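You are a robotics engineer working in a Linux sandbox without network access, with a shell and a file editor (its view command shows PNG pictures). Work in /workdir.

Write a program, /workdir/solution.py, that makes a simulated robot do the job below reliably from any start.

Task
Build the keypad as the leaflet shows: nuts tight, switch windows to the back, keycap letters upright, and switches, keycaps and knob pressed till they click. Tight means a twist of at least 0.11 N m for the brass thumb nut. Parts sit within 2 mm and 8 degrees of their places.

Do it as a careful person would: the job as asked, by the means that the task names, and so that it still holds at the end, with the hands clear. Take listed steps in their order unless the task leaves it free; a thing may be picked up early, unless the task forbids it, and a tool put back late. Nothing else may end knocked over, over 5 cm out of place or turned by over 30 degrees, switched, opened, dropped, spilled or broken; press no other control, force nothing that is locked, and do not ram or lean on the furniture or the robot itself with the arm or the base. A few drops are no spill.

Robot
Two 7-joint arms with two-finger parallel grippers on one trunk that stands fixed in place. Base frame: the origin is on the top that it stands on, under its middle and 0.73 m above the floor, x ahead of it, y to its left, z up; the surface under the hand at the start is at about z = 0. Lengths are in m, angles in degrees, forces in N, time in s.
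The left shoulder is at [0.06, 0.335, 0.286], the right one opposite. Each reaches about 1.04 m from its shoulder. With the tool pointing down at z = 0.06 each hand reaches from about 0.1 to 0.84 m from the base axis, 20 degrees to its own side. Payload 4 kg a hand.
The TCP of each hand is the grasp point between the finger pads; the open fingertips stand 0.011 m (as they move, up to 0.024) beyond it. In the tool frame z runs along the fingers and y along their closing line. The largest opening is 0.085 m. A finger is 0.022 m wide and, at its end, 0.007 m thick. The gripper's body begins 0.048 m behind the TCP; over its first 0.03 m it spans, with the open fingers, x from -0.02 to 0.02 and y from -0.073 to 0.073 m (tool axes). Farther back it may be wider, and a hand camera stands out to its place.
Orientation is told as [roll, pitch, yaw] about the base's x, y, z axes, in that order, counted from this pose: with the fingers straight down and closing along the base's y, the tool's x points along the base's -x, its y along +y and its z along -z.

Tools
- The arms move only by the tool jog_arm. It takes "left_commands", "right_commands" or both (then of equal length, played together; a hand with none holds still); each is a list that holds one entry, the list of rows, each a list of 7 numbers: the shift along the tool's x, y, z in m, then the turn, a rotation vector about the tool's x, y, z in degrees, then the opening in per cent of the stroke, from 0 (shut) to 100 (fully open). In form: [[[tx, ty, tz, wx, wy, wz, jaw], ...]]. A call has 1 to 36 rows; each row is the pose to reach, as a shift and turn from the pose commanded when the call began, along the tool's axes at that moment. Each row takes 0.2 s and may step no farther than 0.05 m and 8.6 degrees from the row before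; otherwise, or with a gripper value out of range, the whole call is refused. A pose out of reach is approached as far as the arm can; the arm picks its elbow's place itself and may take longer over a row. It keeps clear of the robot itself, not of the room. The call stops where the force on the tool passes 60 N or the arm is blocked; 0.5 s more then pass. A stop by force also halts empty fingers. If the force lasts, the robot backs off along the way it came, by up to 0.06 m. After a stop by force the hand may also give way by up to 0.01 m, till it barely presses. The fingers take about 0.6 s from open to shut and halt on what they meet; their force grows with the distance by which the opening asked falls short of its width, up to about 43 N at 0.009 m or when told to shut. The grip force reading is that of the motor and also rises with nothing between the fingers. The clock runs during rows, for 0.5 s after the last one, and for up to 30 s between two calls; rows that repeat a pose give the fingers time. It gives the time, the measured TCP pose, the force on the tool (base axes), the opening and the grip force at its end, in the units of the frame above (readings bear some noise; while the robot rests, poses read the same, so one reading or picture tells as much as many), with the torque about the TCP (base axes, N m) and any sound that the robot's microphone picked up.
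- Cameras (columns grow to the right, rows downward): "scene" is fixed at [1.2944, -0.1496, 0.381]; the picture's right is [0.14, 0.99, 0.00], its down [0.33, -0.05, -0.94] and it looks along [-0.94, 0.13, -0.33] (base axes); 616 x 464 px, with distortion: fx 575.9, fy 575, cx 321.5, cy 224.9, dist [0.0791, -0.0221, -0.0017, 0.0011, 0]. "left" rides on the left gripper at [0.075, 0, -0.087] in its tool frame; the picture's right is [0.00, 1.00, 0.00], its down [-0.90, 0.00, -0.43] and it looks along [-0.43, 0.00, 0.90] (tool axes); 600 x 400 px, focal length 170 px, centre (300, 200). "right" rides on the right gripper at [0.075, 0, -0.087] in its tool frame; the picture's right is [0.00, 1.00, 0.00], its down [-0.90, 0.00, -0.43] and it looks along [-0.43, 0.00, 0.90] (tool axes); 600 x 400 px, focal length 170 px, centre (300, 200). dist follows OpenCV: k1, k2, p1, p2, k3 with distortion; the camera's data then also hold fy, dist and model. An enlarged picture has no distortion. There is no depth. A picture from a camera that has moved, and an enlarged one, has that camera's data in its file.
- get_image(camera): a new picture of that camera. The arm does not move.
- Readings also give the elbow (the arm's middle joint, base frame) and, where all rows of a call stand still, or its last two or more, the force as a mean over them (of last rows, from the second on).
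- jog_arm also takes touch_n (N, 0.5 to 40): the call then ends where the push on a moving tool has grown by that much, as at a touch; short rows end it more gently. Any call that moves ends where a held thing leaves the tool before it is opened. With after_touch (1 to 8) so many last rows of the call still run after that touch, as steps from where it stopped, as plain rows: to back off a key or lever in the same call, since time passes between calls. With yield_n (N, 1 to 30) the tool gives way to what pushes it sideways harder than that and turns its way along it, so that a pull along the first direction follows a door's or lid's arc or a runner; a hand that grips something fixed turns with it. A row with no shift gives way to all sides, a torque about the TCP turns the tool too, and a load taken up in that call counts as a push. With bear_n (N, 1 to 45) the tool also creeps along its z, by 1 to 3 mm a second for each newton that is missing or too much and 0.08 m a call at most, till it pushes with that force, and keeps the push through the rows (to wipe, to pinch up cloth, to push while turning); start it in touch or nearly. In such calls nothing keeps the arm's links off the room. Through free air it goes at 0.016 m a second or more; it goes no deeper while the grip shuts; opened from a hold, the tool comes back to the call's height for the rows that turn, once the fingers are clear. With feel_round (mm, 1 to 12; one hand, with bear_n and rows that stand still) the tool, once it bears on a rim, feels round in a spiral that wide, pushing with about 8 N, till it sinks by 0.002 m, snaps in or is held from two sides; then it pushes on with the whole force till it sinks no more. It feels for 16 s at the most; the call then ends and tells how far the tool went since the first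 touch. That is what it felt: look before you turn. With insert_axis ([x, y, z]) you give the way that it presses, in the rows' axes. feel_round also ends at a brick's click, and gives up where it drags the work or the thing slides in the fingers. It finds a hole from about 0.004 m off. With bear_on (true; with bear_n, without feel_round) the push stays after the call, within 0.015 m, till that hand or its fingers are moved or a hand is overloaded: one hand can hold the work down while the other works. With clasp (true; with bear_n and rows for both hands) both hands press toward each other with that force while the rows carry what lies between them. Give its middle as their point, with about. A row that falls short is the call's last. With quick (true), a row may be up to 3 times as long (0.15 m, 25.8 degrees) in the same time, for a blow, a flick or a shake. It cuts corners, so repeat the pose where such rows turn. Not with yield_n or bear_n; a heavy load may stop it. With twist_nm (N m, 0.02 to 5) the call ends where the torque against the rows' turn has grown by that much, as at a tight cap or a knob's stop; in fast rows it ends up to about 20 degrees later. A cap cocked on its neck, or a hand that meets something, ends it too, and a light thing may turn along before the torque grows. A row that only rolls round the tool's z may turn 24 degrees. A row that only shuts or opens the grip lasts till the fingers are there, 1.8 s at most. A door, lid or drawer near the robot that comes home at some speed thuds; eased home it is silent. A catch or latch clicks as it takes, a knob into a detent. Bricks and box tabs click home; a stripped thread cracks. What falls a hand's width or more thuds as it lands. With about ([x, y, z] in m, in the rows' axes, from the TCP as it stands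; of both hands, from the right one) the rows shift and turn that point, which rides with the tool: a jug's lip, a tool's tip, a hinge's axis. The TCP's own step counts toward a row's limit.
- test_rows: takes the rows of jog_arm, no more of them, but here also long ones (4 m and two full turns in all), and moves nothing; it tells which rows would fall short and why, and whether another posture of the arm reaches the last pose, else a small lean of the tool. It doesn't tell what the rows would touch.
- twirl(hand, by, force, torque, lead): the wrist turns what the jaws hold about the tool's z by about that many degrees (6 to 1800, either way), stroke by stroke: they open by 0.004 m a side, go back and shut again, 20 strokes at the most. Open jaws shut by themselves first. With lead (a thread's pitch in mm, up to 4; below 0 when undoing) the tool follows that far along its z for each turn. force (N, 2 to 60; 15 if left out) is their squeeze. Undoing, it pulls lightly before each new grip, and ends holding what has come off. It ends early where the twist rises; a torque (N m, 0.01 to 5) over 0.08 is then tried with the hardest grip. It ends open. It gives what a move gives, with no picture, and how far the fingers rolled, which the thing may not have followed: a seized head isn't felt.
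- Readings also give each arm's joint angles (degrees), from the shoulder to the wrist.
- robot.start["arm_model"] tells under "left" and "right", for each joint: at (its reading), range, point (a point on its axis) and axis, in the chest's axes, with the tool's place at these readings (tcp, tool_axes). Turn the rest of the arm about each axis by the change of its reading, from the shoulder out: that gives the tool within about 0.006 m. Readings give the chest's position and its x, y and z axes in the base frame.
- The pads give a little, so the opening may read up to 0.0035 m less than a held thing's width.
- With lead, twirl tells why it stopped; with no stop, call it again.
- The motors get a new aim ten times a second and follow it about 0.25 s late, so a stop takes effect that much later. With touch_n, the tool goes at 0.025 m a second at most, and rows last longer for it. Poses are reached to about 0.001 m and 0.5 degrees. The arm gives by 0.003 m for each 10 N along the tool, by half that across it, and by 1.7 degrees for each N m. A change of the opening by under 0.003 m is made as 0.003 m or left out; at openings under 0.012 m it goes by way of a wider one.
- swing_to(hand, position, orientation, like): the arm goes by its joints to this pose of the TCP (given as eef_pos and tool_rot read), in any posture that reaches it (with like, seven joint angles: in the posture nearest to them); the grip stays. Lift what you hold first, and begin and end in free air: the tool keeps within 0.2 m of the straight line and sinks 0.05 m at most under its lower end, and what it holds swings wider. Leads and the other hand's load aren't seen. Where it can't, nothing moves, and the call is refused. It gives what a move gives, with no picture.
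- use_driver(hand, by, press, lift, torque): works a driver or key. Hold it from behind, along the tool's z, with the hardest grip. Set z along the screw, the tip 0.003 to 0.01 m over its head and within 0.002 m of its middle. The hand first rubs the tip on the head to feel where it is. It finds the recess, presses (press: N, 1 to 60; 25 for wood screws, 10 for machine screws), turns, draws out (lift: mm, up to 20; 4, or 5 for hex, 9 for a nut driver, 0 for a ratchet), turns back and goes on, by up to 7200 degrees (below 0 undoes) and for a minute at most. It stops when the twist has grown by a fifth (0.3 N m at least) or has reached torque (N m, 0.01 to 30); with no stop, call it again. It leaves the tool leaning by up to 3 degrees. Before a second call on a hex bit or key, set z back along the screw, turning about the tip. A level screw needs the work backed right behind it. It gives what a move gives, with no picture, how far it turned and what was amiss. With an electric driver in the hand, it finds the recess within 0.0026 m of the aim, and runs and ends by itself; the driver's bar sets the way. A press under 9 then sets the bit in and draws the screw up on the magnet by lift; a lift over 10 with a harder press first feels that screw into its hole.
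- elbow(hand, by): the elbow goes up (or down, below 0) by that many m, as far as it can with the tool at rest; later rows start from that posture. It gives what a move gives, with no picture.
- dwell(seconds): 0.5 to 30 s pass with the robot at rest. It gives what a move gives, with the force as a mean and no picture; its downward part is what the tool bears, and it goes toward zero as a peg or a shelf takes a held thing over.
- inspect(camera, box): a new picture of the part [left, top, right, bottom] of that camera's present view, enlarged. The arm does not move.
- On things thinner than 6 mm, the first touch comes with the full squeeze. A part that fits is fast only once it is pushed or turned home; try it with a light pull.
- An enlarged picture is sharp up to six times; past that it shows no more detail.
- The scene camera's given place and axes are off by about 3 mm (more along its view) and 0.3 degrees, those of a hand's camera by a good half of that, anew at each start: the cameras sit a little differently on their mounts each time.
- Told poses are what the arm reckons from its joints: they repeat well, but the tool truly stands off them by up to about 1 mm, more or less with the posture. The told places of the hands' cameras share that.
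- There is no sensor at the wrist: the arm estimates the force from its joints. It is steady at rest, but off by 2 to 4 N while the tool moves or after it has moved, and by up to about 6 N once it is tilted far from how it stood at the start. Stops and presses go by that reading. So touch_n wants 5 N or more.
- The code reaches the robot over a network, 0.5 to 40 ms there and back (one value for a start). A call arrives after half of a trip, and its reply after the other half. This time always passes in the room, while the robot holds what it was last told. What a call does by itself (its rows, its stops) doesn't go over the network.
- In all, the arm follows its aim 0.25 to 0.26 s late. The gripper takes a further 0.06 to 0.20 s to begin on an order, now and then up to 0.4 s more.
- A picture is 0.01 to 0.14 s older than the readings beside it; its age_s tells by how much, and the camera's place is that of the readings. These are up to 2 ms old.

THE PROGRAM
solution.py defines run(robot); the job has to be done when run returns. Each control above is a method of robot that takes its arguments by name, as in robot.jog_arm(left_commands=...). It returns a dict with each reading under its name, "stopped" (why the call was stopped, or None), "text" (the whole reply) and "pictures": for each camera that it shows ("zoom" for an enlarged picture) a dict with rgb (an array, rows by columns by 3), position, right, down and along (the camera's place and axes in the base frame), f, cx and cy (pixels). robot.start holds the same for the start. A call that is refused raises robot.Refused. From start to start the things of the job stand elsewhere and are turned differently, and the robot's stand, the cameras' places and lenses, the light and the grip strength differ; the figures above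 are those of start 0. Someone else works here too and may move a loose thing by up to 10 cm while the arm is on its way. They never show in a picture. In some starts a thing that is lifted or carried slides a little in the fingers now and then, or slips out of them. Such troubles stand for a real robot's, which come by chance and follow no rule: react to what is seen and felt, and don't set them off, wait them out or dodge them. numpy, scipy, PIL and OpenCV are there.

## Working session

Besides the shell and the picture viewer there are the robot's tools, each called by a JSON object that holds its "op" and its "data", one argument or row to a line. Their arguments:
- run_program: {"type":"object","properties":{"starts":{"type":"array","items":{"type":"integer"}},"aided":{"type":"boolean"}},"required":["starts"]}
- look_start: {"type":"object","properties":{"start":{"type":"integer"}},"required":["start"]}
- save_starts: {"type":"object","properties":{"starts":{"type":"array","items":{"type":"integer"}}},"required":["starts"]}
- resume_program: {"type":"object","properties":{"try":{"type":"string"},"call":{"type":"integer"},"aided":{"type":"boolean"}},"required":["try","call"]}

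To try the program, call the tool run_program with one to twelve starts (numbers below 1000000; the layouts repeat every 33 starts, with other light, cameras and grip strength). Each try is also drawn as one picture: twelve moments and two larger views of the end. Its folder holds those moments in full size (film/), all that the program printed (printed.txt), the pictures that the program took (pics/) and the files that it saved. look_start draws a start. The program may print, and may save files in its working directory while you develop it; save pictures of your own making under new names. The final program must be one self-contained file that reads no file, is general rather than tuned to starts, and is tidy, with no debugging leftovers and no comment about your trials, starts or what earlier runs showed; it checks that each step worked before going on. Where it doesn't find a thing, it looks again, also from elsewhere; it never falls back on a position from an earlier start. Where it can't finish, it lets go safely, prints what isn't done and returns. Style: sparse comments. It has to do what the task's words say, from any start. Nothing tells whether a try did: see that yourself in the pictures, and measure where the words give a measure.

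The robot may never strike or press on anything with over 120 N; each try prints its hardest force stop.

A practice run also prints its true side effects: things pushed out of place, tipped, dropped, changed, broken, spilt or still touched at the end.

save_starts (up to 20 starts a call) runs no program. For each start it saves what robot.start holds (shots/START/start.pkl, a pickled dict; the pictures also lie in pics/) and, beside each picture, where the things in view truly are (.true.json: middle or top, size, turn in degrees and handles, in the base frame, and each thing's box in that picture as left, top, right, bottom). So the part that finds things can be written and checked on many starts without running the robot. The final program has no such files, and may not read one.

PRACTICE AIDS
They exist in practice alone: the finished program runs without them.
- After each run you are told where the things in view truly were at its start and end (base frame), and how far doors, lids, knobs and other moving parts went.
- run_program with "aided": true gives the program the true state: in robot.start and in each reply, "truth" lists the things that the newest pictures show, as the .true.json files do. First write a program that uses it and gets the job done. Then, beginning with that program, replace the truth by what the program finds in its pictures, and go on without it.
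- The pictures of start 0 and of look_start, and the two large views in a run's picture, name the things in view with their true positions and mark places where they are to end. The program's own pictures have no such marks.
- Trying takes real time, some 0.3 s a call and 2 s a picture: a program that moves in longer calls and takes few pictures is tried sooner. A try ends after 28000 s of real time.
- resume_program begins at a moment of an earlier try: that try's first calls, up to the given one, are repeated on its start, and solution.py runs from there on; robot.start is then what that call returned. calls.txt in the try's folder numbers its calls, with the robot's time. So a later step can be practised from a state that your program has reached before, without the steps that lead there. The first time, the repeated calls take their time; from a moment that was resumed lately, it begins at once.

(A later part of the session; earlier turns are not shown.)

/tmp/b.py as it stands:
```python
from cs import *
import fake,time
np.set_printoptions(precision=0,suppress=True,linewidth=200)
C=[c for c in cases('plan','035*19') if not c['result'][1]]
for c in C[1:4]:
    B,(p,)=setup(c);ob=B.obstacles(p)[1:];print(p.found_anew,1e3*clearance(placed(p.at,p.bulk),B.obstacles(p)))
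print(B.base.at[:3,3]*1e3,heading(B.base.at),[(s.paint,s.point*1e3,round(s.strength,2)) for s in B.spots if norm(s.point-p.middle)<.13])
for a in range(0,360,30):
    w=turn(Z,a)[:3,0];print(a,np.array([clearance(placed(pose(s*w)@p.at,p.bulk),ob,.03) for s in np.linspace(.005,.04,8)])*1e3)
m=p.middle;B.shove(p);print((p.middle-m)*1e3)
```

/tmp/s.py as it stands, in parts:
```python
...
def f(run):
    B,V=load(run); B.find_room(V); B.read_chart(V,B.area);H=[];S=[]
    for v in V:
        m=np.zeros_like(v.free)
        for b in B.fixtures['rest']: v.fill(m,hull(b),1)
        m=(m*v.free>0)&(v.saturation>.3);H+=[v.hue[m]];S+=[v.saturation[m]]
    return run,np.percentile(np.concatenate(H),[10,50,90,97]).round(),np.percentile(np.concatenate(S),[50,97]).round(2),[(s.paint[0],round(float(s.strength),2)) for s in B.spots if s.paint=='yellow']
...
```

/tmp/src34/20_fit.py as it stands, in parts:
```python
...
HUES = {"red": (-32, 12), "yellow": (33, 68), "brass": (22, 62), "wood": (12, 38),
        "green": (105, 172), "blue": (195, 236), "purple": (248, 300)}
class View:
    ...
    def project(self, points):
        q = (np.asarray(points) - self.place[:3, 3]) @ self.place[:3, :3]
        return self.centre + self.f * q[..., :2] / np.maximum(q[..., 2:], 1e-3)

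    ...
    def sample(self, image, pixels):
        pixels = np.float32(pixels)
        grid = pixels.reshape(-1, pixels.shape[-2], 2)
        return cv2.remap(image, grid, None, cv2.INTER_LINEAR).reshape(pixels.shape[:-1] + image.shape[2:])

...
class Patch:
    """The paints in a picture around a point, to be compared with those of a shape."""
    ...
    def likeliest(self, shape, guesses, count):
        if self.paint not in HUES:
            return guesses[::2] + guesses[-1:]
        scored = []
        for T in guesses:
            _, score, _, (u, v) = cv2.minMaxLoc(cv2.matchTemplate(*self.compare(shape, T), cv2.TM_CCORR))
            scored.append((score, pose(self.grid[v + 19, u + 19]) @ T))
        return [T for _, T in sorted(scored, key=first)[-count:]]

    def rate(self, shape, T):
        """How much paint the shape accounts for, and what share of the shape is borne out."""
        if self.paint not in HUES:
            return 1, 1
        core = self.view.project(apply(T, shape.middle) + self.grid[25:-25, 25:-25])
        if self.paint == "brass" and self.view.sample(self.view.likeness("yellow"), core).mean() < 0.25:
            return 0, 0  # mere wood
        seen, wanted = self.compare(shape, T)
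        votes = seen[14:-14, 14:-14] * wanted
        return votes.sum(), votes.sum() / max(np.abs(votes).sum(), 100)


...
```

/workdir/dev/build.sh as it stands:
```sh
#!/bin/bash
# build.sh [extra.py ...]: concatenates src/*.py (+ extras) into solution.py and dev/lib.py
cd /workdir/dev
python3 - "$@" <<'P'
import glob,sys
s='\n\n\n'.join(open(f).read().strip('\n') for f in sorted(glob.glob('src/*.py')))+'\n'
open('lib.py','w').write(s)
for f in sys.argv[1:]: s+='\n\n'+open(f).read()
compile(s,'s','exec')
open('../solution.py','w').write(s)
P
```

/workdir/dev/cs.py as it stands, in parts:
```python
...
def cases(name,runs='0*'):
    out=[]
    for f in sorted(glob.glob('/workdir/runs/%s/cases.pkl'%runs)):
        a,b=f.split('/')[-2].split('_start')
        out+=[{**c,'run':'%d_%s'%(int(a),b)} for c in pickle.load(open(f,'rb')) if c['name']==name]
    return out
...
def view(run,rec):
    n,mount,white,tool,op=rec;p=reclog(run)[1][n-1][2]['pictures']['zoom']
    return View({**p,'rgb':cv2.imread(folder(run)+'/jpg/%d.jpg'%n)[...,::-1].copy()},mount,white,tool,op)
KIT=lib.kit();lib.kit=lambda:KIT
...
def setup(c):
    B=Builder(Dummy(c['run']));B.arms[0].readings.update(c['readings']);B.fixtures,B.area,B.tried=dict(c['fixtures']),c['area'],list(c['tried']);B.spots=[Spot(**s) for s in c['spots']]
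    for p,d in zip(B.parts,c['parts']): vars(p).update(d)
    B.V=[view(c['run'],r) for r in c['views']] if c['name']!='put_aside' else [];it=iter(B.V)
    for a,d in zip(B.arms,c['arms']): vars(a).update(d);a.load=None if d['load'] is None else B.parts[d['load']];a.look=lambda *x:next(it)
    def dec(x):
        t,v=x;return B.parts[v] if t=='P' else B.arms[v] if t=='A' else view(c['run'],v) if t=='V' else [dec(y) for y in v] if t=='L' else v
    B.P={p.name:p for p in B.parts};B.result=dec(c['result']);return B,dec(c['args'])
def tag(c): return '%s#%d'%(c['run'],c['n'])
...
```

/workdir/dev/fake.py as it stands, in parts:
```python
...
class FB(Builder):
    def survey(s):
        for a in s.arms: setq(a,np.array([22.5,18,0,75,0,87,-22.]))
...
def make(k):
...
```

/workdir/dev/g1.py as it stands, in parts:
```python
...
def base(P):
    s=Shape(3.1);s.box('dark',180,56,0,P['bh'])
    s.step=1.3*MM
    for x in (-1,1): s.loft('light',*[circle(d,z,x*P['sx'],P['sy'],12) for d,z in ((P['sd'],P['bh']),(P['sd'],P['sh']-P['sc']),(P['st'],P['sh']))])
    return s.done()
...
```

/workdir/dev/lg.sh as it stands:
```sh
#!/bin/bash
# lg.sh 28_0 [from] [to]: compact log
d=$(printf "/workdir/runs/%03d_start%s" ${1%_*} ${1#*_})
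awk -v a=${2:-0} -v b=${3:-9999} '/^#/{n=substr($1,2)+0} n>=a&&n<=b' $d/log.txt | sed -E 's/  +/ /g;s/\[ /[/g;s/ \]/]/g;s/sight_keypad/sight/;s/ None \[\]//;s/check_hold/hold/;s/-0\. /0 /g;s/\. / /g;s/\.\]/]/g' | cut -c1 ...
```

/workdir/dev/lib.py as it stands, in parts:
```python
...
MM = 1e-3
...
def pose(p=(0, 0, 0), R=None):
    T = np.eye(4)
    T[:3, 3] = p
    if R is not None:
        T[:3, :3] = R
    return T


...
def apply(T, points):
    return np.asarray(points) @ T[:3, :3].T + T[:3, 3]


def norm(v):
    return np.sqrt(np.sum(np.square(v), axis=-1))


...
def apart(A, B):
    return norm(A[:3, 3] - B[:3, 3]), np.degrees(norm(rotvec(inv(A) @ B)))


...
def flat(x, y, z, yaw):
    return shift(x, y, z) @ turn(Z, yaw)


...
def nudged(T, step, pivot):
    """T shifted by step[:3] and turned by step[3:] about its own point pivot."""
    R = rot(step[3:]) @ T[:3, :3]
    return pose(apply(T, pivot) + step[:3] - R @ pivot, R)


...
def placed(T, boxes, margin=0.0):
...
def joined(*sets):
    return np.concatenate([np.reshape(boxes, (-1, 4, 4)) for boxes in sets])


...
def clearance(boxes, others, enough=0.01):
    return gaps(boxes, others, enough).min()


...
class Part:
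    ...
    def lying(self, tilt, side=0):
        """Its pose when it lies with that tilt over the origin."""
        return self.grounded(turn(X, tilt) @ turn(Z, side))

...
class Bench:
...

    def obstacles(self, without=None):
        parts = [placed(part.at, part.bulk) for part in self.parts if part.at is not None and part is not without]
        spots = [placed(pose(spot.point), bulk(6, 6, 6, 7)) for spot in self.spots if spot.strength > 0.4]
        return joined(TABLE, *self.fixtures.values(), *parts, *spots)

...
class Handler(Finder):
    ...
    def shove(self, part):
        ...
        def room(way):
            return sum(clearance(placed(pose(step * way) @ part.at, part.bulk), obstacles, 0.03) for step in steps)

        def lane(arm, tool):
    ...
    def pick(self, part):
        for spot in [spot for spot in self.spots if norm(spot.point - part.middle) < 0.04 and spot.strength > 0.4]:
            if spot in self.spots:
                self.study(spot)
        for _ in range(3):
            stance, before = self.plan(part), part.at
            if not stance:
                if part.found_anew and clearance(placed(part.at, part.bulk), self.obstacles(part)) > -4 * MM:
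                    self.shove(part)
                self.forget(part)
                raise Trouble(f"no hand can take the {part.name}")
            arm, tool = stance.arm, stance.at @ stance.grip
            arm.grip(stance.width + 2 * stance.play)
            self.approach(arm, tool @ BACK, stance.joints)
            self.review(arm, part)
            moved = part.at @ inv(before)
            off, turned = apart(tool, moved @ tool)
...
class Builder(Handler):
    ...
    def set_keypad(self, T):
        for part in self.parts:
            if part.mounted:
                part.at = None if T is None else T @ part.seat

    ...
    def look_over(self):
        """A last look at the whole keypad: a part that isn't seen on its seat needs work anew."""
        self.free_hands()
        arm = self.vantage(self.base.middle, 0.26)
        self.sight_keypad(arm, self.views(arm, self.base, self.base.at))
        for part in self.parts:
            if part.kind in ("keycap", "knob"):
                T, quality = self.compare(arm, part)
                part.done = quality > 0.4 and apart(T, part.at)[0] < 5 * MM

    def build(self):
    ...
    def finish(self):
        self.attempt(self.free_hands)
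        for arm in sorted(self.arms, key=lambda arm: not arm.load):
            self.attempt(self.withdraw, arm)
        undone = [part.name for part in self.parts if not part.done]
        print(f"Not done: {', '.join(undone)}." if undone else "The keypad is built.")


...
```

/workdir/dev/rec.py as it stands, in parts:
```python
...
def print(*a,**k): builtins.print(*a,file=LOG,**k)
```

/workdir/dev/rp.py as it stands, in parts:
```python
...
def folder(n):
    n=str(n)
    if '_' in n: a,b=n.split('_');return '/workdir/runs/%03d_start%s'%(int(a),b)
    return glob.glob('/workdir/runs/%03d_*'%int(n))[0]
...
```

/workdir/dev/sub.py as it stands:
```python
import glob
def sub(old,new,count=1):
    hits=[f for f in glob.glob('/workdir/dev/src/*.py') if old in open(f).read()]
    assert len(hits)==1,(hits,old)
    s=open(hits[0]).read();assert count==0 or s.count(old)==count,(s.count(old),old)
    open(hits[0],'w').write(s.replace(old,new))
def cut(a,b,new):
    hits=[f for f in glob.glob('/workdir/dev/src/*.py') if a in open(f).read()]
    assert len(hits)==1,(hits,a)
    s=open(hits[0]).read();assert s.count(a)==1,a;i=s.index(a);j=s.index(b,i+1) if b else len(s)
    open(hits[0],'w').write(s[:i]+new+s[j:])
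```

```bash
cd /workdir/dev; cat > /tmp/e.py <<'E'
from sub import *
sub('''                if part.found_anew and clearance(placed(part.at, part.bulk), self.obstacles(part)) > -4 * MM:
''','''                if part.found_anew and clearance(placed(part.at, part.bulk), self.fixed()) > -4 * MM:
''')
sub('''            return sum(clearance(placed(pose(step * way) @ part.at, part.bulk), obstacles, 0.03) for step in steps)
''','''            return sum(weight * clearance(placed(pose(step * way) @ part.at, part.bulk), things, 0.03)
                       for step in steps for weight, things in ((3, self.fixed()), (1, obstacles)))
''')
sub('''    def obstacles(self, without=None):''','''    def fixed(self):
        return joined(*self.fixtures.values(), *[placed(part.at, part.bulk) for part in self.parts if part.mounted])

    def obstacles(self, without=None):''')
sub('''quality > 0.4 and apart(T, part.at)[0] < 5 * MM''','''quality > 0.4 and norm((T - part.at)[:2, 3]) < 6 * MM''')
E
python3 - < /tmp/e.py; bash build.sh; OMP_NUM_THREADS=1 timeout 550 python3 - < /tmp/b.py | tail -1;  W=110 bash lg.sh 35_14 698 750; W=110 bash lg.sh 35_18 1220 1320;  W=110 bash lg.sh 35_7 822 870
```

```text
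[-33.   9.   0.]
#698 DROP red switch [-31 2 70]
#698 TROUBLE red switch : the red switch is not where it should be
#701 t988/1545 identify red keycap [791.5 25.8 14] y-114 t0 
#707 t994/1551 identify red switch [487.5 19.1 20.9] y173 t30 
#707 t994/1561 plan red switch r c11.6 lean0 pitch30 tip[8.3 -4.6 11.4] cpu7
#711 t1006/1568 review red switch [487.5 18.8 20.9] y173 t30 ag0.87 
#716 t1012/1576 hold w16.3 ag0.35 d[0.6 0 1.3] r[0.2 29.2 -0.2] !! the red switch sits badly in the fingers 
#716 TROUBLE red switch : the red switch sits badly in the fingers
#719 t1019/1585 hold w16.3 ag0.46 d[2.1 0 -1.9] r[0.3 12.8 0.2] 
#722 t1026/1590 put_aside 
#725 t1029/1594 identify red switch [397.9 -77.7 0.3] y-105 t30 
#725 t1029/1594 plan red switch r c2.1 lean30 pitch0 tip[0 2.5 8.8] 
#729 t1036/1599 review red switch [397 -77.4 0.3] y-105 t30 ag0.81 
#734 t1042/1605 hold w13.6 ag0.91 d[-0.6 0.2 0.8] r[0 0.4 0] 
#738 t1047/1612 sight [457.2 18.9 -0] y-178 t0 ag0.93 d[-0.6 0.1 -0] r[0 0 0.1] 
#741 t1050/1615 hold w13.6 ag0.96 d[0.2 -0.1 0.6] r[0 -0.3 0] 
#742 jog err [0.1 0 -1.5] F [-0.58 -1.01 -5.1]
#745 t1056/1627 press True F[-6.4 -5.4 23.8] 
#1220 DROP knob [-31 -24 81]
#1220 TROUBLE knob : the knob is not where it should be
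#1223 t1654/2383 identify nothing metal [0.41 -0.04 0.01] 
#1230 t1662/2390 identify knob [376.5 162.9 12.9] y50 t93 
#1230 t1662/2390 plan knob r c6.1 lean20 pitch80 tip[-2 0 8.7] 
#1235 t1672/2396 review knob [375 161.9 11.5] y49 t93 ag0.89 
#1240 t1678/2403 hold w20.4 ag0.64 d[-0.1 0 0.8] r[0.1 13.6 0.2] 
#1244 t1686/2416 hold w20.4 ag0.71 d[-0.1 -0.2 -0.2] r[0 -6 -0] 
#1247 t1692/2423 put_aside 
#1251 t1697/2427 identify knob [387.3 -46.8 10] y-107 t45 
#1251 t1697/2427 plan knob r c1.3 lean45 pitch0 tip[0 0 2] 
#1255 t1704/2431 review knob None ag0.34 !! the knob is not where it should be 
#1255 TROUBLE knob : the knob is not where it should be
#1258 t1707/2436 identify nothing metal [0.43 0.14 0.03] 
#1261 t1712/2440 identify nothing metal [0.45 0.14 0.03] 
#1266 t1722/2448 identify nothing metal [0.45 0.11 0.03] 
#1270 t1727/2452 identify nothing metal [0.46 0.14 0.03] 
#1274 t1734/2458 identify nothing metal [0.44 0.18 0.03] 
#1278 t1738/2462 identify knob [409.1 78.8 41.3] y71 t105 
#1278 t1738/2462 plan knob r c4.4 lean45 pitch60 tip[-3 0 10.2] 
#1282 t1745/2466 review knob None ag0.32 !! the knob is not where it should be 
#1282 TROUBLE knob : the knob is not where it should be
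#1289 t1755/2474 identify knob [385.6 -45.9 16] y-1 t180 
#1289 t1755/2474 plan knob r c22.1 lean60 pitch120 tip[4.7 0 4.8] 
#1294 t1765/2480 review knob [385.1 -46.5 16] y-0 t180 ag0.84 
#1299 t1771/2487 hold w20.4 ag0.83 d[0.2 0.3 -0.1] r[0 -0.6 0] 
#1302 t1782/2509 hold w20.4 ag0.82 d[0.1 -0.3 -0.3] r[0 0.2 0.1] 
#1305 t1788/2516 put_aside 
#1309 t1795/2521 identify knob [386.9 -42.8 10.5] y-80 t90 
#1309 t1795/2521 plan knob l c4.1 lean30 pitch60 tip[-4.7 0 9.2] 
#1313 t1801/2525 review knob [386.1 -42.9 10.5] y-80 t90 ag0.97 
#1318 t1807/2531 hold w20.7 ag1.00 d[0.8 0 -0.5] r[0 0.5 0] 
#822 LOST in jog_arm w0.0 z60 True
#822 TROUBLE green keycap : the green keycap is not where it should be
#825 t1161/1697 identify nothing green [0.52 -0.07 0.03] 
#829 t1168/1703 identify nothing green [0.56 -0.07 0.03] 
#832 t1171/1707 identify nothing green [0.57 0.03 0.01] 
#839 t1181/1717 identify green keycap [589.5 44.1 9.5] y10 t105 
#839 t1181/1729 plan green keycap r c17.2 lean0 pitch105 tip[-7 -6.6 7.8] cpu7
#843 t1192/1736 review green keycap [589.3 44 9.5] y10 t105 ag0.95 
#848 t1199/1743 hold w10.8 ag0.30 d[3 0 2.7] r[-0.1 13.6 0.1] !! the green keycap sits badly in the fingers 
#848 TROUBLE green keycap : the green keycap sits badly in the fingers
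#851 t1206/1752 hold w10.8 ag0.41 d[3.8 0 2.1] r[0.1 11.7 -0.1] 
#854 t1212/1757 put_aside 
#857 t1214/1761 identify green keycap [382.2 16.7 9.5] y-70 t105 
#857 t1214/1761 plan green keycap l c8.2 lean25 pitch80 tip[0 -1.5 8.4] 
#862 t1223/1768 review green keycap [382 17 9.5] y-69 t105 ag0.75 
#867 t1230/1774 hold w18.0 ag0.75 d[0.3 -0.1 0.6] r[0 -2.5 0] 
#867 LETTER DIFFERS green keycap
```

```bash
cd /workdir/dev; cat > /tmp/e.py <<'E'
from sub import *
sub('''        if self.paint not in HUES:
            return 1, 1
        core = self.view.project(apply(T, shape.middle) + self.grid[25:-25, 25:-25])
''','''        core = self.view.project(apply(T, shape.middle) + self.grid[25:-25, 25:-25])
        if self.paint not in HUES:
            return (1, 1) if self.view.sample(self.view.saturation, core).mean() < 0.25 else (0, 0)
''')
E
python3 - < /tmp/e.py; bash build.sh; grep -n "saturation" src/20_fit.py; cat > /tmp/b.py <<'E'
from cs import *
o=[]
for c in cases('identify','03[2-5]*'):
    if c['result'][0]=='L' and KIT[c['result'][1][0][1]].name=='knob' and os.path.exists(folder(c['run'])+'/jpg'):
        B,a=setup(c);p,T=B.result;P=Patch(a[2],a[1],'metal');v=a[2]
        o.append('%.2f'%v.sample(v.saturation,v.project(apply(T,p.shape.middle)+P.grid[25:-25,25:-25])).mean()+('*'+tag(c))*int(T[2,3]>.018))
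print(*sorted(o))
E
OMP_NUM_THREADS=1 python3 - < /tmp/b.py
cat > fuzz.py <<'E'
"""planner test on jittered layouts: fuzz.py from to"""
from fake import *
import fake
def jitter(k):
    B=make(k%33);rng=np.random.default_rng(k);old=[p.at for p in B.parts]
    small=list(rng.permutation(range(3,16)))
    lo,hi=np.min([T[:2,3] for T in old],0)-.02,np.max([T[:2,3] for T in old],0)+.02
    for p in [B.base]+B.parts[3:]: p.at=None
    for i,p in enumerate(B.parts):
        if i==2 or i==1 and old[1][2,2]<.999: continue
        for n in range(3000):
            xy=np.clip(old[i if i<3 else small[i-3]][:2,3]+rng.normal(0,.03+n/3000,2),lo,hi)
            tilt=rng.choice(p.tilts) if p.kind in('switch','keycap') and rng.random()<.06 else 0
            T=flat(*xy,0,rng.uniform(0,360))@p.lying(tilt)
            if clearance(placed(T,p.bulk),B.obstacles(p)[1:],.03)>.015 and clearance(placed(T,p.bulk),B.fixtures['robot'],.03)>.018: break
        p.at=T
    _s=B.screw
    def screw(nut):
        r=_s(nut);B.set_keypad(nudged(B.base.at,np.r_[0,0,0,0,0,-rng.uniform(0,.1)],nut.seat[:3,3]));return r
    B.screw=screw
    return B
def forget(s,p): p.known=False;p.missed_at=p.middle
FB.forget=forget;FB.compare=lambda s,a,p:(p.at,1)
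def one(k):
    B=jitter(k);lib.print=lambda m:'built' in str(m) or B.msg.append('!'+str(m)[:40]);t0=time.time()
    try: B.survey();B.build();B.finish()
    except AssertionError as e:
        import traceback;B.msg.append('!'+str(e)[:30]+str([f.name for f in traceback.extract_tb(e.__traceback__)][3:-2]))
    M=[m for m in B.msg if m[0]=='!'];U=[p for p in B.parts if not p.done][:1];T=max(B.parts,key=lambda p:p.tries)
    return '%d cpu%.0f %s most %s %d %s'%(k,time.time()-t0,['FAIL %s %s'%(p.name,p.at is not None and np.round(p.middle*1e3)) for p in U],T.name,T.tries,[(m,M.count(m)) for m in dict.fromkeys(M)])
if __name__=='__main__':
    from multiprocessing import Pool
    for r in Pool(2).imap_unordered(one,range(int(sys.argv[1]),int(sys.argv[2])) if len(sys.argv)==3 else map(int,sys.argv[1:])): print(r,flush=True)
E
OMP_NUM_THREADS=1 python3 fuzz.py 0 132 > /tmp/fuzz.txt 2>&1; wc -l /tmp/fuzz.txt
```

```text
19:        self.hue, saturation, value = cv2.split(cv2.cvtColor(self.rgb, cv2.COLOR_RGB2HSV))
20:        self.saturation = saturation * value / (value + 8)
66:                self.maps[paint] = np.maximum(ramp(inside, -4, 4) * ramp(self.saturation, 0.1, 0.4),
231:            return (1, 1) if self.view.sample(self.view.saturation, core).mean() < 0.25 else (0, 0)
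0.01 0.02 0.02 0.02 0.02 0.02 0.02 0.02 0.03 0.03 0.03 0.03 0.04 0.04 0.04 0.04 0.04 0.04 0.04 0.04 0.04*35_28#1023 0.05 0.05 0.05 0.05 0.05 0.05 0.05 0.05 0.05 0.06 0.06 0.06 0.06 0.06 0.06 0.06 0.07 0.07 0.07 0.08 0.08 0.09 0.11 0.11 0.12 0.14 0.17 0.19 0.20*35_18#1278
Still running in the background as job /tmp/bash_jobs.1000/8dbae08f9777 (pid 15950).
```

```bash
cat /tmp/fuzz.txt | wc -l; grep -c FAIL /tmp/fuzz.txt; grep -n 'FAIL\|!' /tmp/fuzz.txt | cut -c1-200 | head -40; ls /tmp/bash_jobs.1000/8dbae08f9777; ps aux | grep fuzz | head
```

```text
99
2
17:17 cpu8 ['FAIL left nut [ 43. 227.   6.]'] most left nut 30 [('!no hand can look there', 30), ('!Not done: left nut, right nut, green swi', 1)]
21:5 cpu313 ['FAIL right nut [ 263. -181.   27.]'] most right nut 30 [('!no hand can turn the right nut', 29), ('!Not done: right nut.', 1)]
pid
stderr
stdout
waiter
agent    16192  0.0  0.0   4320  2596 ?        S    03:42   0:00 grep fuzz
```

```bash
cd /workdir/dev; cat fuzz.py; cat fake.py; cut -c1-170 /tmp/fuzz.txt | awk '{print}' | head -100
```

```text
"""planner test on jittered layouts: fuzz.py from to"""
from fake import *
import fake
def jitter(k):
    B=make(k%33);rng=np.random.default_rng(k);old=[p.at for p in B.parts]
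    small=list(rng.permutation(range(3,16)))
    lo,hi=np.min([T[:2,3] for T in old],0)-.02,np.max([T[:2,3] for T in old],0)+.02
    for p in [B.base]+B.parts[3:]: p.at=None
    for i,p in enumerate(B.parts):
        if i==2 or i==1 and old[1][2,2]<.999: continue
        for n in range(3000):
            xy=np.clip(old[i if i<3 else small[i-3]][:2,3]+rng.normal(0,.03+n/3000,2),lo,hi)
            tilt=rng.choice(p.tilts) if p.kind in('switch','keycap') and rng.random()<.06 else 0
            T=flat(*xy,0,rng.uniform(0,360))@p.lying(tilt)
            if clearance(placed(T,p.bulk),B.obstacles(p)[1:],.03)>.015 and clearance(placed(T,p.bulk),B.fixtures['robot'],.03)>.018: break
        p.at=T
    _s=B.screw
    def screw(nut):
        r=_s(nut);B.set_keypad(nudged(B.base.at,np.r_[0,0,0,0,0,-rng.uniform(0,.1)],nut.seat[:3,3]));return r
    B.screw=screw
    return B
def forget(s,p): p.known=False;p.missed_at=p.middle
FB.forget=forget;FB.compare=lambda s,a,p:(p.at,1)
def one(k):
    B=jitter(k);lib.print=lambda m:'built' in str(m) or B.msg.append('!'+str(m)[:40]);t0=time.time()
    try: B.survey();B.build();B.finish()
    except AssertionError as e:
        import traceback;B.msg.append('!'+str(e)[:30]+str([f.name for f in traceback.extract_tb(e.__traceback__)][3:-2]))
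    M=[m for m in B.msg if m[0]=='!'];U=[p for p in B.parts if not p.done][:1];T=max(B.parts,key=lambda p:p.tries)
    return '%d cpu%.0f %s most %s %d %s'%(k,time.time()-t0,['FAIL %s %s'%(p.name,p.at is not None and np.round(p.middle*1e3)) for p in U],T.name,T.tries,[(m,M.count(m)) for m in dict.fromkeys(M)])
if __name__=='__main__':
    from multiprocessing import Pool
    for r in Pool(2).imap_unordered(one,range(int(sys.argv[1]),int(sys.argv[2])) if len(sys.argv)==3 else map(int,sys.argv[1:])): print(r,flush=True)
"""kinematic fake: planner test on all layouts"""
from rp import *
import lib
from lib import *
from lay import things
from cu import tname
import time
class Fake:
    class Refused(Exception): pass
    def __init__(s,k): s.start=pickle.load(open(f'/workdir/shots/{k}/start.pkl','rb'))
def setq(a,q):
    assert np.isfinite(q).all() and a.leeway(q).min()>0,('unreachable',a.name,q)
    T=a.frames(q)[7];r=a.readings;r[a.name+'_joint angles']=q;r[a.name+'_eef_pos']=T[:3,3];r[a.name+'_tool_rot']=Rotation.from_matrix((T@DOWN)[:3,:3]).as_euler('xyz',degrees=True);a.aim=T
def jog(a,poses,op=None,**o):
    for T in poses: setq(a,a.follow(a.joints,T))
    a.readings[a.name+'_gripper_width']=a.width if a.load else a.asked;return dict(stopped=None,text='',heard='snap')
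def sw(a,q,T=None): a.readings['clock']+=np.abs(q-a.joints).max()/18+1;setq(a,q)
Arm.jog=jog;Arm.swing=sw;Arm.look=lambda *a:None;Arm.tighten=lambda *a:True
class FB(Builder):
    def survey(s):
        for a in s.arms: setq(a,np.array([22.5,18,0,75,0,87,-22.]))
    def find(s,p):
        if p.at is None: p.at=s.last;s.spots=[]
        s.vantage(p.middle,.19 if p.small else .24);p.known=True
    def let_go(s,a,T,pl): s.last=T;Builder.let_go(s,a,T,pl)
    def forget(s,p): p.known=False
    def study(s,sp): s.spots.remove(sp)
    def review(s,*a): pass
    def check_hold(s,a,*x): a.readings[a.name+'_gripper_width']=a.width
    def sight_keypad(s,*a): pass
    def height(s,*a): return 0
    def put_aside(s,a,*x):
        p=a.load;g=inv(a.hold);Builder.put_aside(s,a,*x);t=angle(s.last[:3,2],Z);s.msg.append('%s p%.0f>t%.0f'%(p.name[:9],angle(g[:3,2],-Z),t))
        if t<35: p.at=flat(*s.last[:2,3],0,heading(s.last))
def make(k):
    B=FB(Fake(k));B.msg=[];T=things(k);B.arms[0].readings['clock']=0
    for t in T:
        P=flat(*t['centre'][:2],0,t['yaw'])
        if t['name']=='keypad leaflet':
            wall=turn(Z,90*round(t['yaw']/90));wall=wall@shift(y=max(wall[:3,1]@P[:3,3]+WALL,B.arms[0].shoulder[1]+.09))
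            B.fixtures.update(leaflet=placed(P,LEAFLET,3*MM),wall=placed(wall,bulk(3000,(0,500),(0,2000))))
        if t['name']=='black parts block': B.fixtures['block']=placed(P,BLOCK)
        if t['name']=='board rest': B.fixtures['rest']=placed(P,REST)
    rng=np.random.default_rng(k)
    for p in B.parts:
        t=[t for t in T if t['name']==tname(p)]
        if t:
            t=t[0];T.remove(t);tilt=t['tilt']*p.small
            p.at=flat(*t['centre'][:2],max(t['foot_top_z'][0],0)+.016*(t['tilt']>1 and not p.small),t['yaw'])@p.lying(tilt,0)
    for p in B.parts:
        if p.at is None: p.at=flat(*list(B.sites(p))[4][0][:3,3],rng.uniform(0,360))
    return B
def one(k):
    B=make(k);lib.print=lambda m:'built' in str(m) or B.msg.append(str(m)[:50]);t0=time.time()
    try: B.survey();B.build();B.finish()
    except AssertionError as e:
        import traceback;B.msg.append(str(e)+str([f.name for f in traceback.extract_tb(e.__traceback__)][2:-2]))
    return '%d cpu%.0f sw%.0f %s %s'%(k,time.time()-t0,B.arms[0].readings['clock'],[p.name for p in B.parts if not p.done][:1],list(dict.fromkeys(B.msg)))
if __name__=='__main__':
    from multiprocessing import Pool
    for r in Pool(2).imap(one,[int(a) for a in sys.argv[1:]] or range(33)): print(r,flush=True)
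1 cpu13 [] most left nut 2 []
0 cpu16 [] most left nut 2 []
2 cpu11 [] most left nut 2 []
3 cpu19 [] most base 2 []
4 cpu19 [] most base 2 []
6 cpu18 [] most base 2 []
7 cpu15 [] most left nut 2 []
8 cpu17 [] most base 2 []
9 cpu19 [] most base 2 []
10 cpu34 [] most purple switch 3 []
11 cpu19 [] most left nut 3 []
12 cpu13 [] most left nut 2 []
13 cpu16 [] most base 2 []
14 cpu18 [] most blue keycap 3 []
15 cpu16 [] most left nut 2 []
16 cpu13 [] most left nut 3 []
17 cpu8 ['FAIL left nut [ 43. 227.   6.]'] most left nut 30 [('!no hand can look there', 30), ('!Not done: left nut, right nut, green swi', 1)]
18 cpu18 [] most left nut 2 []
19 cpu16 [] most board 2 []
20 cpu28 [] most base 2 []
5 cpu313 ['FAIL right nut [ 263. -181.   27.]'] most right nut 30 [('!no hand can turn the right nut', 29), ('!Not done: right nut.', 1)]
21 cpu18 [] most base 2 []
22 cpu17 [] most base 2 []
23 cpu20 [] most base 2 []
25 cpu18 [] most base 2 []
24 cpu23 [] most base 2 []
26 cpu20 [] most base 2 []
27 cpu29 [] most yellow switch 3 []
28 cpu20 [] most left nut 2 []
29 cpu17 [] most right nut 3 []
30 cpu16 [] most left nut 2 []
31 cpu13 [] most left nut 2 []
33 cpu17 [] most left nut 2 []
34 cpu14 [] most left nut 2 []
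32 cpu41 [] most base 2 []
35 cpu13 [] most left nut 2 []
36 cpu21 [] most base 2 []
37 cpu32 [] most left nut 3 []
38 cpu28 [] most right nut 3 []
39 cpu17 [] most left nut 2 []
40 cpu19 [] most left nut 2 []
41 cpu24 [] most base 2 []
42 cpu25 [] most base 2 []
43 cpu20 [] most base 2 []
44 cpu18 [] most left nut 2 []
45 cpu15 [] most left nut 2 []
46 cpu19 [] most board 2 []
47 cpu20 [] most left nut 2 []
48 cpu24 [] most purple switch 3 []
49 cpu18 [] most board 2 []
50 cpu21 [] most board 2 []
51 cpu20 [] most left nut 2 []
52 cpu17 [] most board 2 []
53 cpu18 [] most left nut 2 []
54 cpu19 [] most blue switch 3 []
55 cpu17 [] most green switch 3 []
56 cpu18 [] most base 2 []
57 cpu20 [] most base 2 []
58 cpu16 [] most base 2 []
59 cpu15 [] most base 2 []
60 cpu15 [] most left nut 2 []
61 cpu21 [] most left nut 2 []
62 cpu14 [] most board 2 []
63 cpu15 [] most left nut 2 []
64 cpu15 [] most base 2 []
66 cpu15 [] most left nut 2 []
67 cpu13 [] most left nut 2 []
65 cpu50 [] most base 2 []
68 cpu15 [] most left nut 2 []
69 cpu22 [] most right nut 3 []
70 cpu22 [] most base 2 []
71 cpu20 [] most left nut 3 []
72 cpu21 [] most base 2 []
73 cpu15 [] most left nut 2 []
74 cpu21 [] most yellow keycap 3 []
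75 cpu24 [] most yellow switch 3 []
76 cpu32 [] most base 2 []
77 cpu20 [] most left nut 2 []
78 cpu15 [] most board 2 []
79 cpu16 [] most board 2 []
80 cpu20 [] most left nut 2 []
81 cpu20 [] most left nut 2 []
82 cpu17 [] most board 2 []
83 cpu18 [] most board 2 []
84 cpu18 [] most left nut 2 []
85 cpu14 [] most board 2 []
87 cpu24 [] most base 2 []
86 cpu27 [] most base 2 []
88 cpu17 [] most board 2 []
89 cpu17 [] most base 2 []
91 cpu20 [] most base 2 []
90 cpu23 [] most base 2 []
93 cpu17 [] most left nut 2 []
92 cpu25 [] most base 2 []
94 cpu19 [] most left nut 2 []
95 cpu16 [] most left nut 2 []
96 cpu19 [] most green switch 3 []
97 cpu16 [] most left nut 2 []
99 cpu16 [] most left nut 2 []
100 cpu14 [] most green switch 3 []
```

```bash
cd /workdir/dev; wc -l src/*.py; cat src/60_build.py
```

```text
   108 src/00_head.py
    61 src/05_boxes.py
   131 src/10_shape.py
   197 src/15_parts.py
   251 src/20_fit.py
   116 src/25_chart.py
   232 src/30_arm.py
   140 src/40_bench.py
   245 src/45_survey.py
   240 src/50_handle.py
   319 src/60_build.py
  2040 total
# ---------------------------------------------------------------- the assembly

SEATED = 2.3 * MM
CLICK = ("snap", "click")
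TRIES = 30
EASY = 3.5


class Builder(Handler):
    def sight_keypad(self, arm, views, without=None):
        """Measures anew where the keypad stands, as this arm reckons it; gives its shape."""
        shape, screens = Shape(0), []
        for part in self.parts:
            if part.done and part is not without:
                shape.join(part.detail, part.seat[:3, 3])
                if part.kind == "plate":
                    shape.above(BASE_TOP + 3)
            elif part.mounted:
                screens += [(part.shape, shift(z=z) @ part.at) for z in (0, part.proud)]
        shape.done()
        for view in views if arm.load else ():
            for box in placed(view.tool @ arm.hold, arm.load.bulk, MM):
                view.cover(hull(box))
        near = [shift(x * MM, y * MM) for x, y in ((0, 0), (0, 2), (0, -2), (2, 0), (-2, 0))]
        far = [nudged(np.eye(4), np.radians([0, 0, 0, 0, 0, -yaw]), np.array([*stud, 0]) * MM)
               for yaw in (2, 4, 6) for stud in STUDS] + [shift(x * MM, y * MM) for x in (4, -4) for y in (4, -4)]
        best = 0, None
        for k, start in enumerate(near + far):
            if best[0] < (0.85 if k < len(near) else 0.75):
                best = max(best, fit(shape, self.base.at, views, (3, 3, 0.01, 0.01, 0.01, 2), 2 * MM, screens=screens,
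                                     start=self.base.at @ start)[::-1], key=first)
        self.base.known = best[0] > 0.5
        if not self.base.known:
            raise Trouble("the keypad is not where it was")
        self.set_keypad(best[1])
        return shape

    def set_keypad(self, T):
        for part in self.parts:
            if part.mounted:
                part.at = None if T is None else T @ part.seat

    def find_keypad(self):
        top, T = [part for part in self.parts[:3] if part.mounted][-1], self.base.at
        self.set_keypad(None)
        top.at, top.known = T @ top.seat, False
        try:
            self.find(top)
            T, self.base.known = flat(*top.at[:2, 3], 0, heading(top.at)), True
        finally:
            self.set_keypad(T)

    def seat_views(self, arm, part):
        return [arm.look(apply(self.base.at, point), zoom) for point, zoom in ((part.seat[:3, 3], 5), (0.02 * Z, 3))]

    def side_views(self, arm):
        """Pictures of the keypad from both sides, past the long part in the hand."""
        start = arm.aim
        for y in (0.055, -0.045):
            for x in (0, 0.03, -0.03):
                T = pose(self.base.at[:3, :3] @ (x, y, 0)) @ start
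                joints = arm.follow(arm.joints, T)
                if arm.leeway(joints).min() > 1 and clearance(arm.bulk(joints), self.obstacles()) > 0.006:
                    arm.move(T)
                    break
            yield from (arm.look(apply(self.base.at, np.array([*stud, 20]) * MM), 4) for stud in STUDS)

    def height(self, arm, part):
        """How far a mounted part is seen to stand over its seat."""
        views, before = self.seat_views(arm, part), self.base.at
        shape = self.sight_keypad(arm, views, part)
        fits = [(*fit(part.detail, shift(z=z) @ keypad @ part.seat, views, (0.2, 1, 2, 0.5, 0.5, 2), 1.5 * MM,
                      arm.tool[:3, :3], [(shape, keypad)]), keypad)
                for keypad in [self.base.at] + [before] * (not part.small) for z in {0, part.proud / 2, part.proud}]
        T, agreement, keypad = max(fits, key=itemgetter(1))
        self.set_keypad(keypad)
        if agreement < 0.4:
            raise part.missing(part.at)
        return (T - part.at)[2, 3]

    def line_up(self, arm, seat):
        """The tool pose that puts the held part on a seat, from fresh pictures of both."""
        views = self.seat_views(arm, arm.load) if arm.load.small else list(self.side_views(arm))
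        self.sight_keypad(arm, views)
        arm.move(shift(z=0.025) @ self.base.at @ seat @ inv(arm.hold))
        self.check_hold(arm)
        return self.base.at @ seat @ inv(arm.hold)

    def lower(self, arm, goal):
        """Lets the held part down, rubbing it round if it rides on a rim. Gives the last reply, or None if it stays up."""
        part, top, rubbing = arm.load, 0.023, []
        for radius, slack in np.array([(1, 1), (1.7, 1.3), (2.4, 1.5), (0, 1.7)]) * MM:
            reply = arm.jog(rubbing + [shift(z=z) @ goal for z in np.linspace(top, part.proud - 2.5 * MM, 12)], touch_n=15)
            height = (arm.tool - goal)[2, 3]
            if height < part.proud + slack:
                return reply
            above, top = (height - MM, height - 2 * MM) if part.small else (0.018, 0.011)
            rubbing = [shift(r * np.cos(6 * a), r * np.sin(6 * a), z) @ goal @ turn(Z, 500 * r * np.sin(4 * a))
                       for a, z in np.linspace((0, above), (np.pi, top), 24) for r in [radius * np.sin(a)]]
            arm.move(rubbing[0] if radius else UP @ goal, 0.008)
        return None

    def mount(self, arm):
        """Puts the held part on its seat, or aside if the grip won't do."""
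        part = arm.load
        for _ in range(3):
            stance = self.seating(arm, part, inv(arm.hold), arm.width)
            if not stance:
                return self.put_aside(arm)
            self.tried.append(stance.at @ stance.grip)
            self.approach(arm, UP @ stance.at @ stance.grip, stance.joints)
            goal = self.line_up(arm, inv(self.base.at) @ stance.at)
            if apart(arm.aim, goal)[1] > 7:
                arm.move(shift(z=0.02) @ arm.aim)
            elif reply := self.lower(arm, goal):
                break
        else:
            raise Trouble(f"the {part.name} does not go in")
        clicked = bool(part.proud) and part.kind != "nut" and (heard(reply, *CLICK) or self.press(arm))
        # Some push is kept till the fingers are open, so that they don't pull the part back out.
        arm.move(shift(z=(arm.tool - goal)[2, 3] - 1.5 * MM) @ goal, 0.002)
        self.let_go(arm, self.base.at @ part.seat, MM if part.small else PLAY)
        part.mounted = True
        part.done = clicked or self.height(arm, part) < SEATED and not part.proud

    def press(self, arm):
        """Pushes down ever harder; tells whether something clicked."""
        for _ in range(9):
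            if heard(arm.move(shift(z=-3.5 * MM) @ arm.aim, 0.002), *CLICK):
                return True
            if arm.read("contact_force")[2] > 46:
                break
        return False

    def push_home(self, part):
        """Tells by touch whether a part is down on its seat; a push fit is pressed first."""
        self.free_hands()
        top = part.shape.solids[0][0][:, 2].max() if part.kind == "board" else 2 * part.shape.half[2]
        stance = self.poking(part, self.arms, [(0.04 * (not part.small), 0.012 * (not part.small), top)], [0])
        if not stance:
            raise Trouble(f"no hand can press the {part.name}")
        arm, tool = stance.arm, stance.at @ stance.grip
        self.poke(stance, -3 * MM)
        clicked = bool(part.proud) and part.kind != "nut" and self.press(arm)
        height = (arm.tool - tool)[2, 3] + 0.6 * MM
        arm.move(UP @ tool, 0.008)
        return clicked or abs(height) < (SEATED if part.kind == "nut" else 1.5 * MM)

    def turnings(self, nut, choices=1, margin=0.02):
        """Ways to turn a nut: a cost, a stance, half a stroke, and a stance in which the other hand bars the keypad's way."""
        yaws, width, end = np.arange(0, 360, 15), nut.widths[0], np.sign(nut.seat[0, 3])
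        options, obstacles = [], self.obstacles(nut)
        grips = np.array([shift(z=0.006 + fingertip(width)) @ turn(Z, yaw) @ DOWN for yaw in yaws])
        tools, hand = np.array([nut.at @ grips, UP @ nut.at @ grips]), hand_bulk(width + 2 * PLAY, width)
        free = [clearance(placed(T, hand), obstacles) > 2 * MM for T in tools.swapaxes(0, 1)]
        room = np.min(np.where(free, 90, np.minimum(np.abs(wrap(yaws[:, None] - yaws)), 90)), 1) - 15
        for arm, most in itertools.product(self.arms, (75, 45)):
            cost, joints = arm.reach(*tools)
            half = np.minimum(np.minimum(room, most), arm.leeway(joints)[:, 6] - 25)
            cost += np.where(half < 45, np.inf, (75 - half) / 20 + 1 - end * grips[:, 0, 0]) + self.staleness(tools[0], 0.01)
            options += [((rank, cost[k]), Stance(cost[k], arm, nut.at, grips[k], width, PLAY, joints[k]), half[k])
                        for rank, k in enumerate(np.argsort(cost)[:2 * choices:2]) if cost[k] < np.inf]
        beside = [end * np.array([-x, y, 0]) * MM + 4 * MM * Z for x in (72, 40) for y in (41, 47)]
        for _, stance, half in sorted(options, key=first):
            swept = stance.arm.bulk(stance.joints + np.outer(np.linspace(-half, half, 7), np.eye(7)[6]), hand)
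            if clearance(stance.arm.bulk(stance.joints, []), obstacles) < 0.01:
                continue
            self.fixtures["hand"] = joined(placed(np.array([np.eye(4), UP]), swept, margin))
            barring = self.poking(self.base, [self.other(stance.arm)], beside, (15, 30, 45))
            del self.fixtures["hand"]
            if barring:
                crossed = stance.arm.side * (apply(barring.at @ barring.grip, -WRIST * Z) - nut.at[:3, 3])[1]
                yield stance.cost + barring.cost + 20 * max(crossed + 0.05, 0), stance, half, barring

    def screw(self, nut):
        """Runs a nut down and tightens it; tells whether it is tight and on the plate."""
        plans = list(self.turnings(nut, 2)) or list(self.turnings(nut, 8, 0.012))
        if not plans:
            raise Trouble(f"no hand can turn the {nut.name}")
        _, (_, arm, _, grip, width, play, joints), half, barring = min(plans, key=first)
        self.tried += [nut.at @ grip, barring.at @ barring.grip]
        self.poke(barring, 4 * MM)
        barring.arm.busy = True
        arm.grip(width + 2 * play)
        self.approach(arm, UP @ nut.at @ grip, joints)
        to_go = 360 * (min(self.height(arm, nut) - 0.5 * MM, nut.proud) / PITCH - 0.25)
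        arm.roll(-half)
        arm.move(nut.at @ grip @ turn(Z, -half), 0.005, touch_n=15)
        tight = False
        while not tight and to_go > -1500:
            before = nut.at
            if to_go > 0:
                arm.spin(2 * half, width - 5 * MM)
            else:
                tight = arm.tighten(2 * half)
            to_go -= half * (4 if to_go > 0 else 2)
            self.sight_keypad(arm, self.seat_views(arm, nut))
            if apart(before, nut.at)[1] > 2:
                to_go = min(to_go, 0)
            arm.move(nut.at @ grip @ turn(Z, -half))
        arm.move(UP @ arm.aim)
        return tight and (self.height(arm, nut) < SEATED or self.push_home(nut))

    def awkwardness(self, T):
        """The cost of the hardest step with the base at this pose; inf if the hands can't do every step there."""
        kept = [part.at for part in self.parts], self.fixtures, self.tried
        self.fixtures = {name: placed(np.eye(4), boxes, 5 * MM * (name not in ("block", "rest")))
                         for name, boxes in self.fixtures.items()}
        self.base.at, self.tried, worst = T, [], EASY
        for part in self.parts[1:]:
            seatings = (self.seating(arm, part, part.grips[k], part.widths[k])
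                        for k in np.flatnonzero(part.straight & (part.costs < 2.5)) for arm in self.arms)
            if worst < np.inf and not any(seatings):
                worst = np.inf
            part.at, least = T @ part.seat, np.inf
            if worst < np.inf and part.kind == "nut":
                for cost, *_ in self.turnings(part):
                    if (least := min(least, cost)) < worst:
                        break
                worst = max(worst, least)
        for part, at in zip(self.parts, kept[0]):
            part.at = at
        self.fixtures, self.tried = kept[1:]
        return worst - EASY

    def advance(self, part):
        """Takes the next step with a part."""
        self.free_hands()
        if "block" not in self.fixtures:
            self.survey()
        if self.base.mounted and not self.base.known:
            self.find_keypad()
        if part.mounted and part.kind == "nut":
            part.done = self.screw(part)
        elif part.mounted:
            part.mounted = part.done = self.push_home(part)
            if not part.done:
                self.forget(part)
        elif part is self.base:
            self.find(part)
            part.mounted = part.done = min(self.awkwardness(part.at), TRIES / 2) < part.tries
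            if not part.done:
                self.put_aside(self.pick(part), self.awkwardness)
        else:
            self.find(part)
            self.mount(self.pick(part))

    def free_hands(self):
        """Draws the hands back from the work and from each other, and lays down what they hold."""
        for arm in sorted(self.arms, key=lambda arm: arm.busy):
            if arm.busy or clearance(arm.bulk(arm.joints), self.obstacles()) < 0.008:
                if not arm.load and arm.opening > arm.asked + 2 * MM:
                    arm.grip(arm.opening + PLAY)
                arm.move(UP @ arm.aim if arm.load or arm.busy else arm.aim @ BACK, 0.008)
            arm.busy, other = False, self.other(arm)
            if other.busy:
                with suppress(Trouble):
                    self.park(arm, placed(UP @ UP, other.bulk(other.joints)))
        for arm in self.arms:
            if arm.load:
                self.put_aside(arm)

    def next_part(self):
        """The first part that still needs work. A push fit beside which a pop was heard does so anew."""
        pressed = [part for part in self.parts[:4:-1] if part.mounted]
        for arm in self.arms:
            if arm.popped_at is not None and pressed:
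                min(pressed, key=lambda part: norm((part.at[:3, 3] - arm.popped_at)[:2]).round(4)).done = False
            arm.popped_at = None
        waiting = [part for part in self.parts if not part.done and not (part.mounted and part.tries >= TRIES)]
        return waiting[0] if waiting and waiting[0].tries < TRIES else None

    def attempt(self, step, *arguments):
        try:
            step(*arguments)
        except (Trouble, self.robot.Refused, ValueError, cv2.error) as trouble:
            print(trouble)

    def withdraw(self, arm):
        if arm.load:
            arm.move(shift(z=-arm.aim[2, 3]) @ arm.aim, 0.005, touch_n=10)
            self.let_go(arm, arm.tool @ arm.hold, PLAY)
        if lowest(arm.bulk(arm.joints)) < 0.12:
            self.park(arm, bulk(3000, 3000, (0, 100)))

    def look_over(self):
        """A last look at the whole keypad: a part that isn't seen on its seat needs work anew."""
        self.free_hands()
        arm = self.vantage(self.base.middle, 0.26)
        self.sight_keypad(arm, self.views(arm, self.base, self.base.at))
        for part in self.parts:
            if part.kind in ("keycap", "knob"):
                T, quality = self.compare(arm, part)
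                part.done = quality > 0.4 and norm((T - part.at)[:2, 3]) < 6 * MM

    def build(self):
        looks = 0
        while part := self.next_part():
            part.tries += 1
            if part.tries == 1:
                self.tried = []
            self.attempt(self.advance, part)
            if all(part.done for part in self.parts) and (looks := looks + 1) < 3:
                self.attempt(self.look_over)

    def finish(self):
        self.attempt(self.free_hands)
        for arm in sorted(self.arms, key=lambda arm: not arm.load):
            self.attempt(self.withdraw, arm)
        undone = [part.name for part in self.parts if not part.done]
        print(f"Not done: {', '.join(undone)}." if undone else "The keypad is built.")


def run(robot):
    builder = Builder(robot)
    try:
        builder.build()
    finally:
        builder.finish()
```

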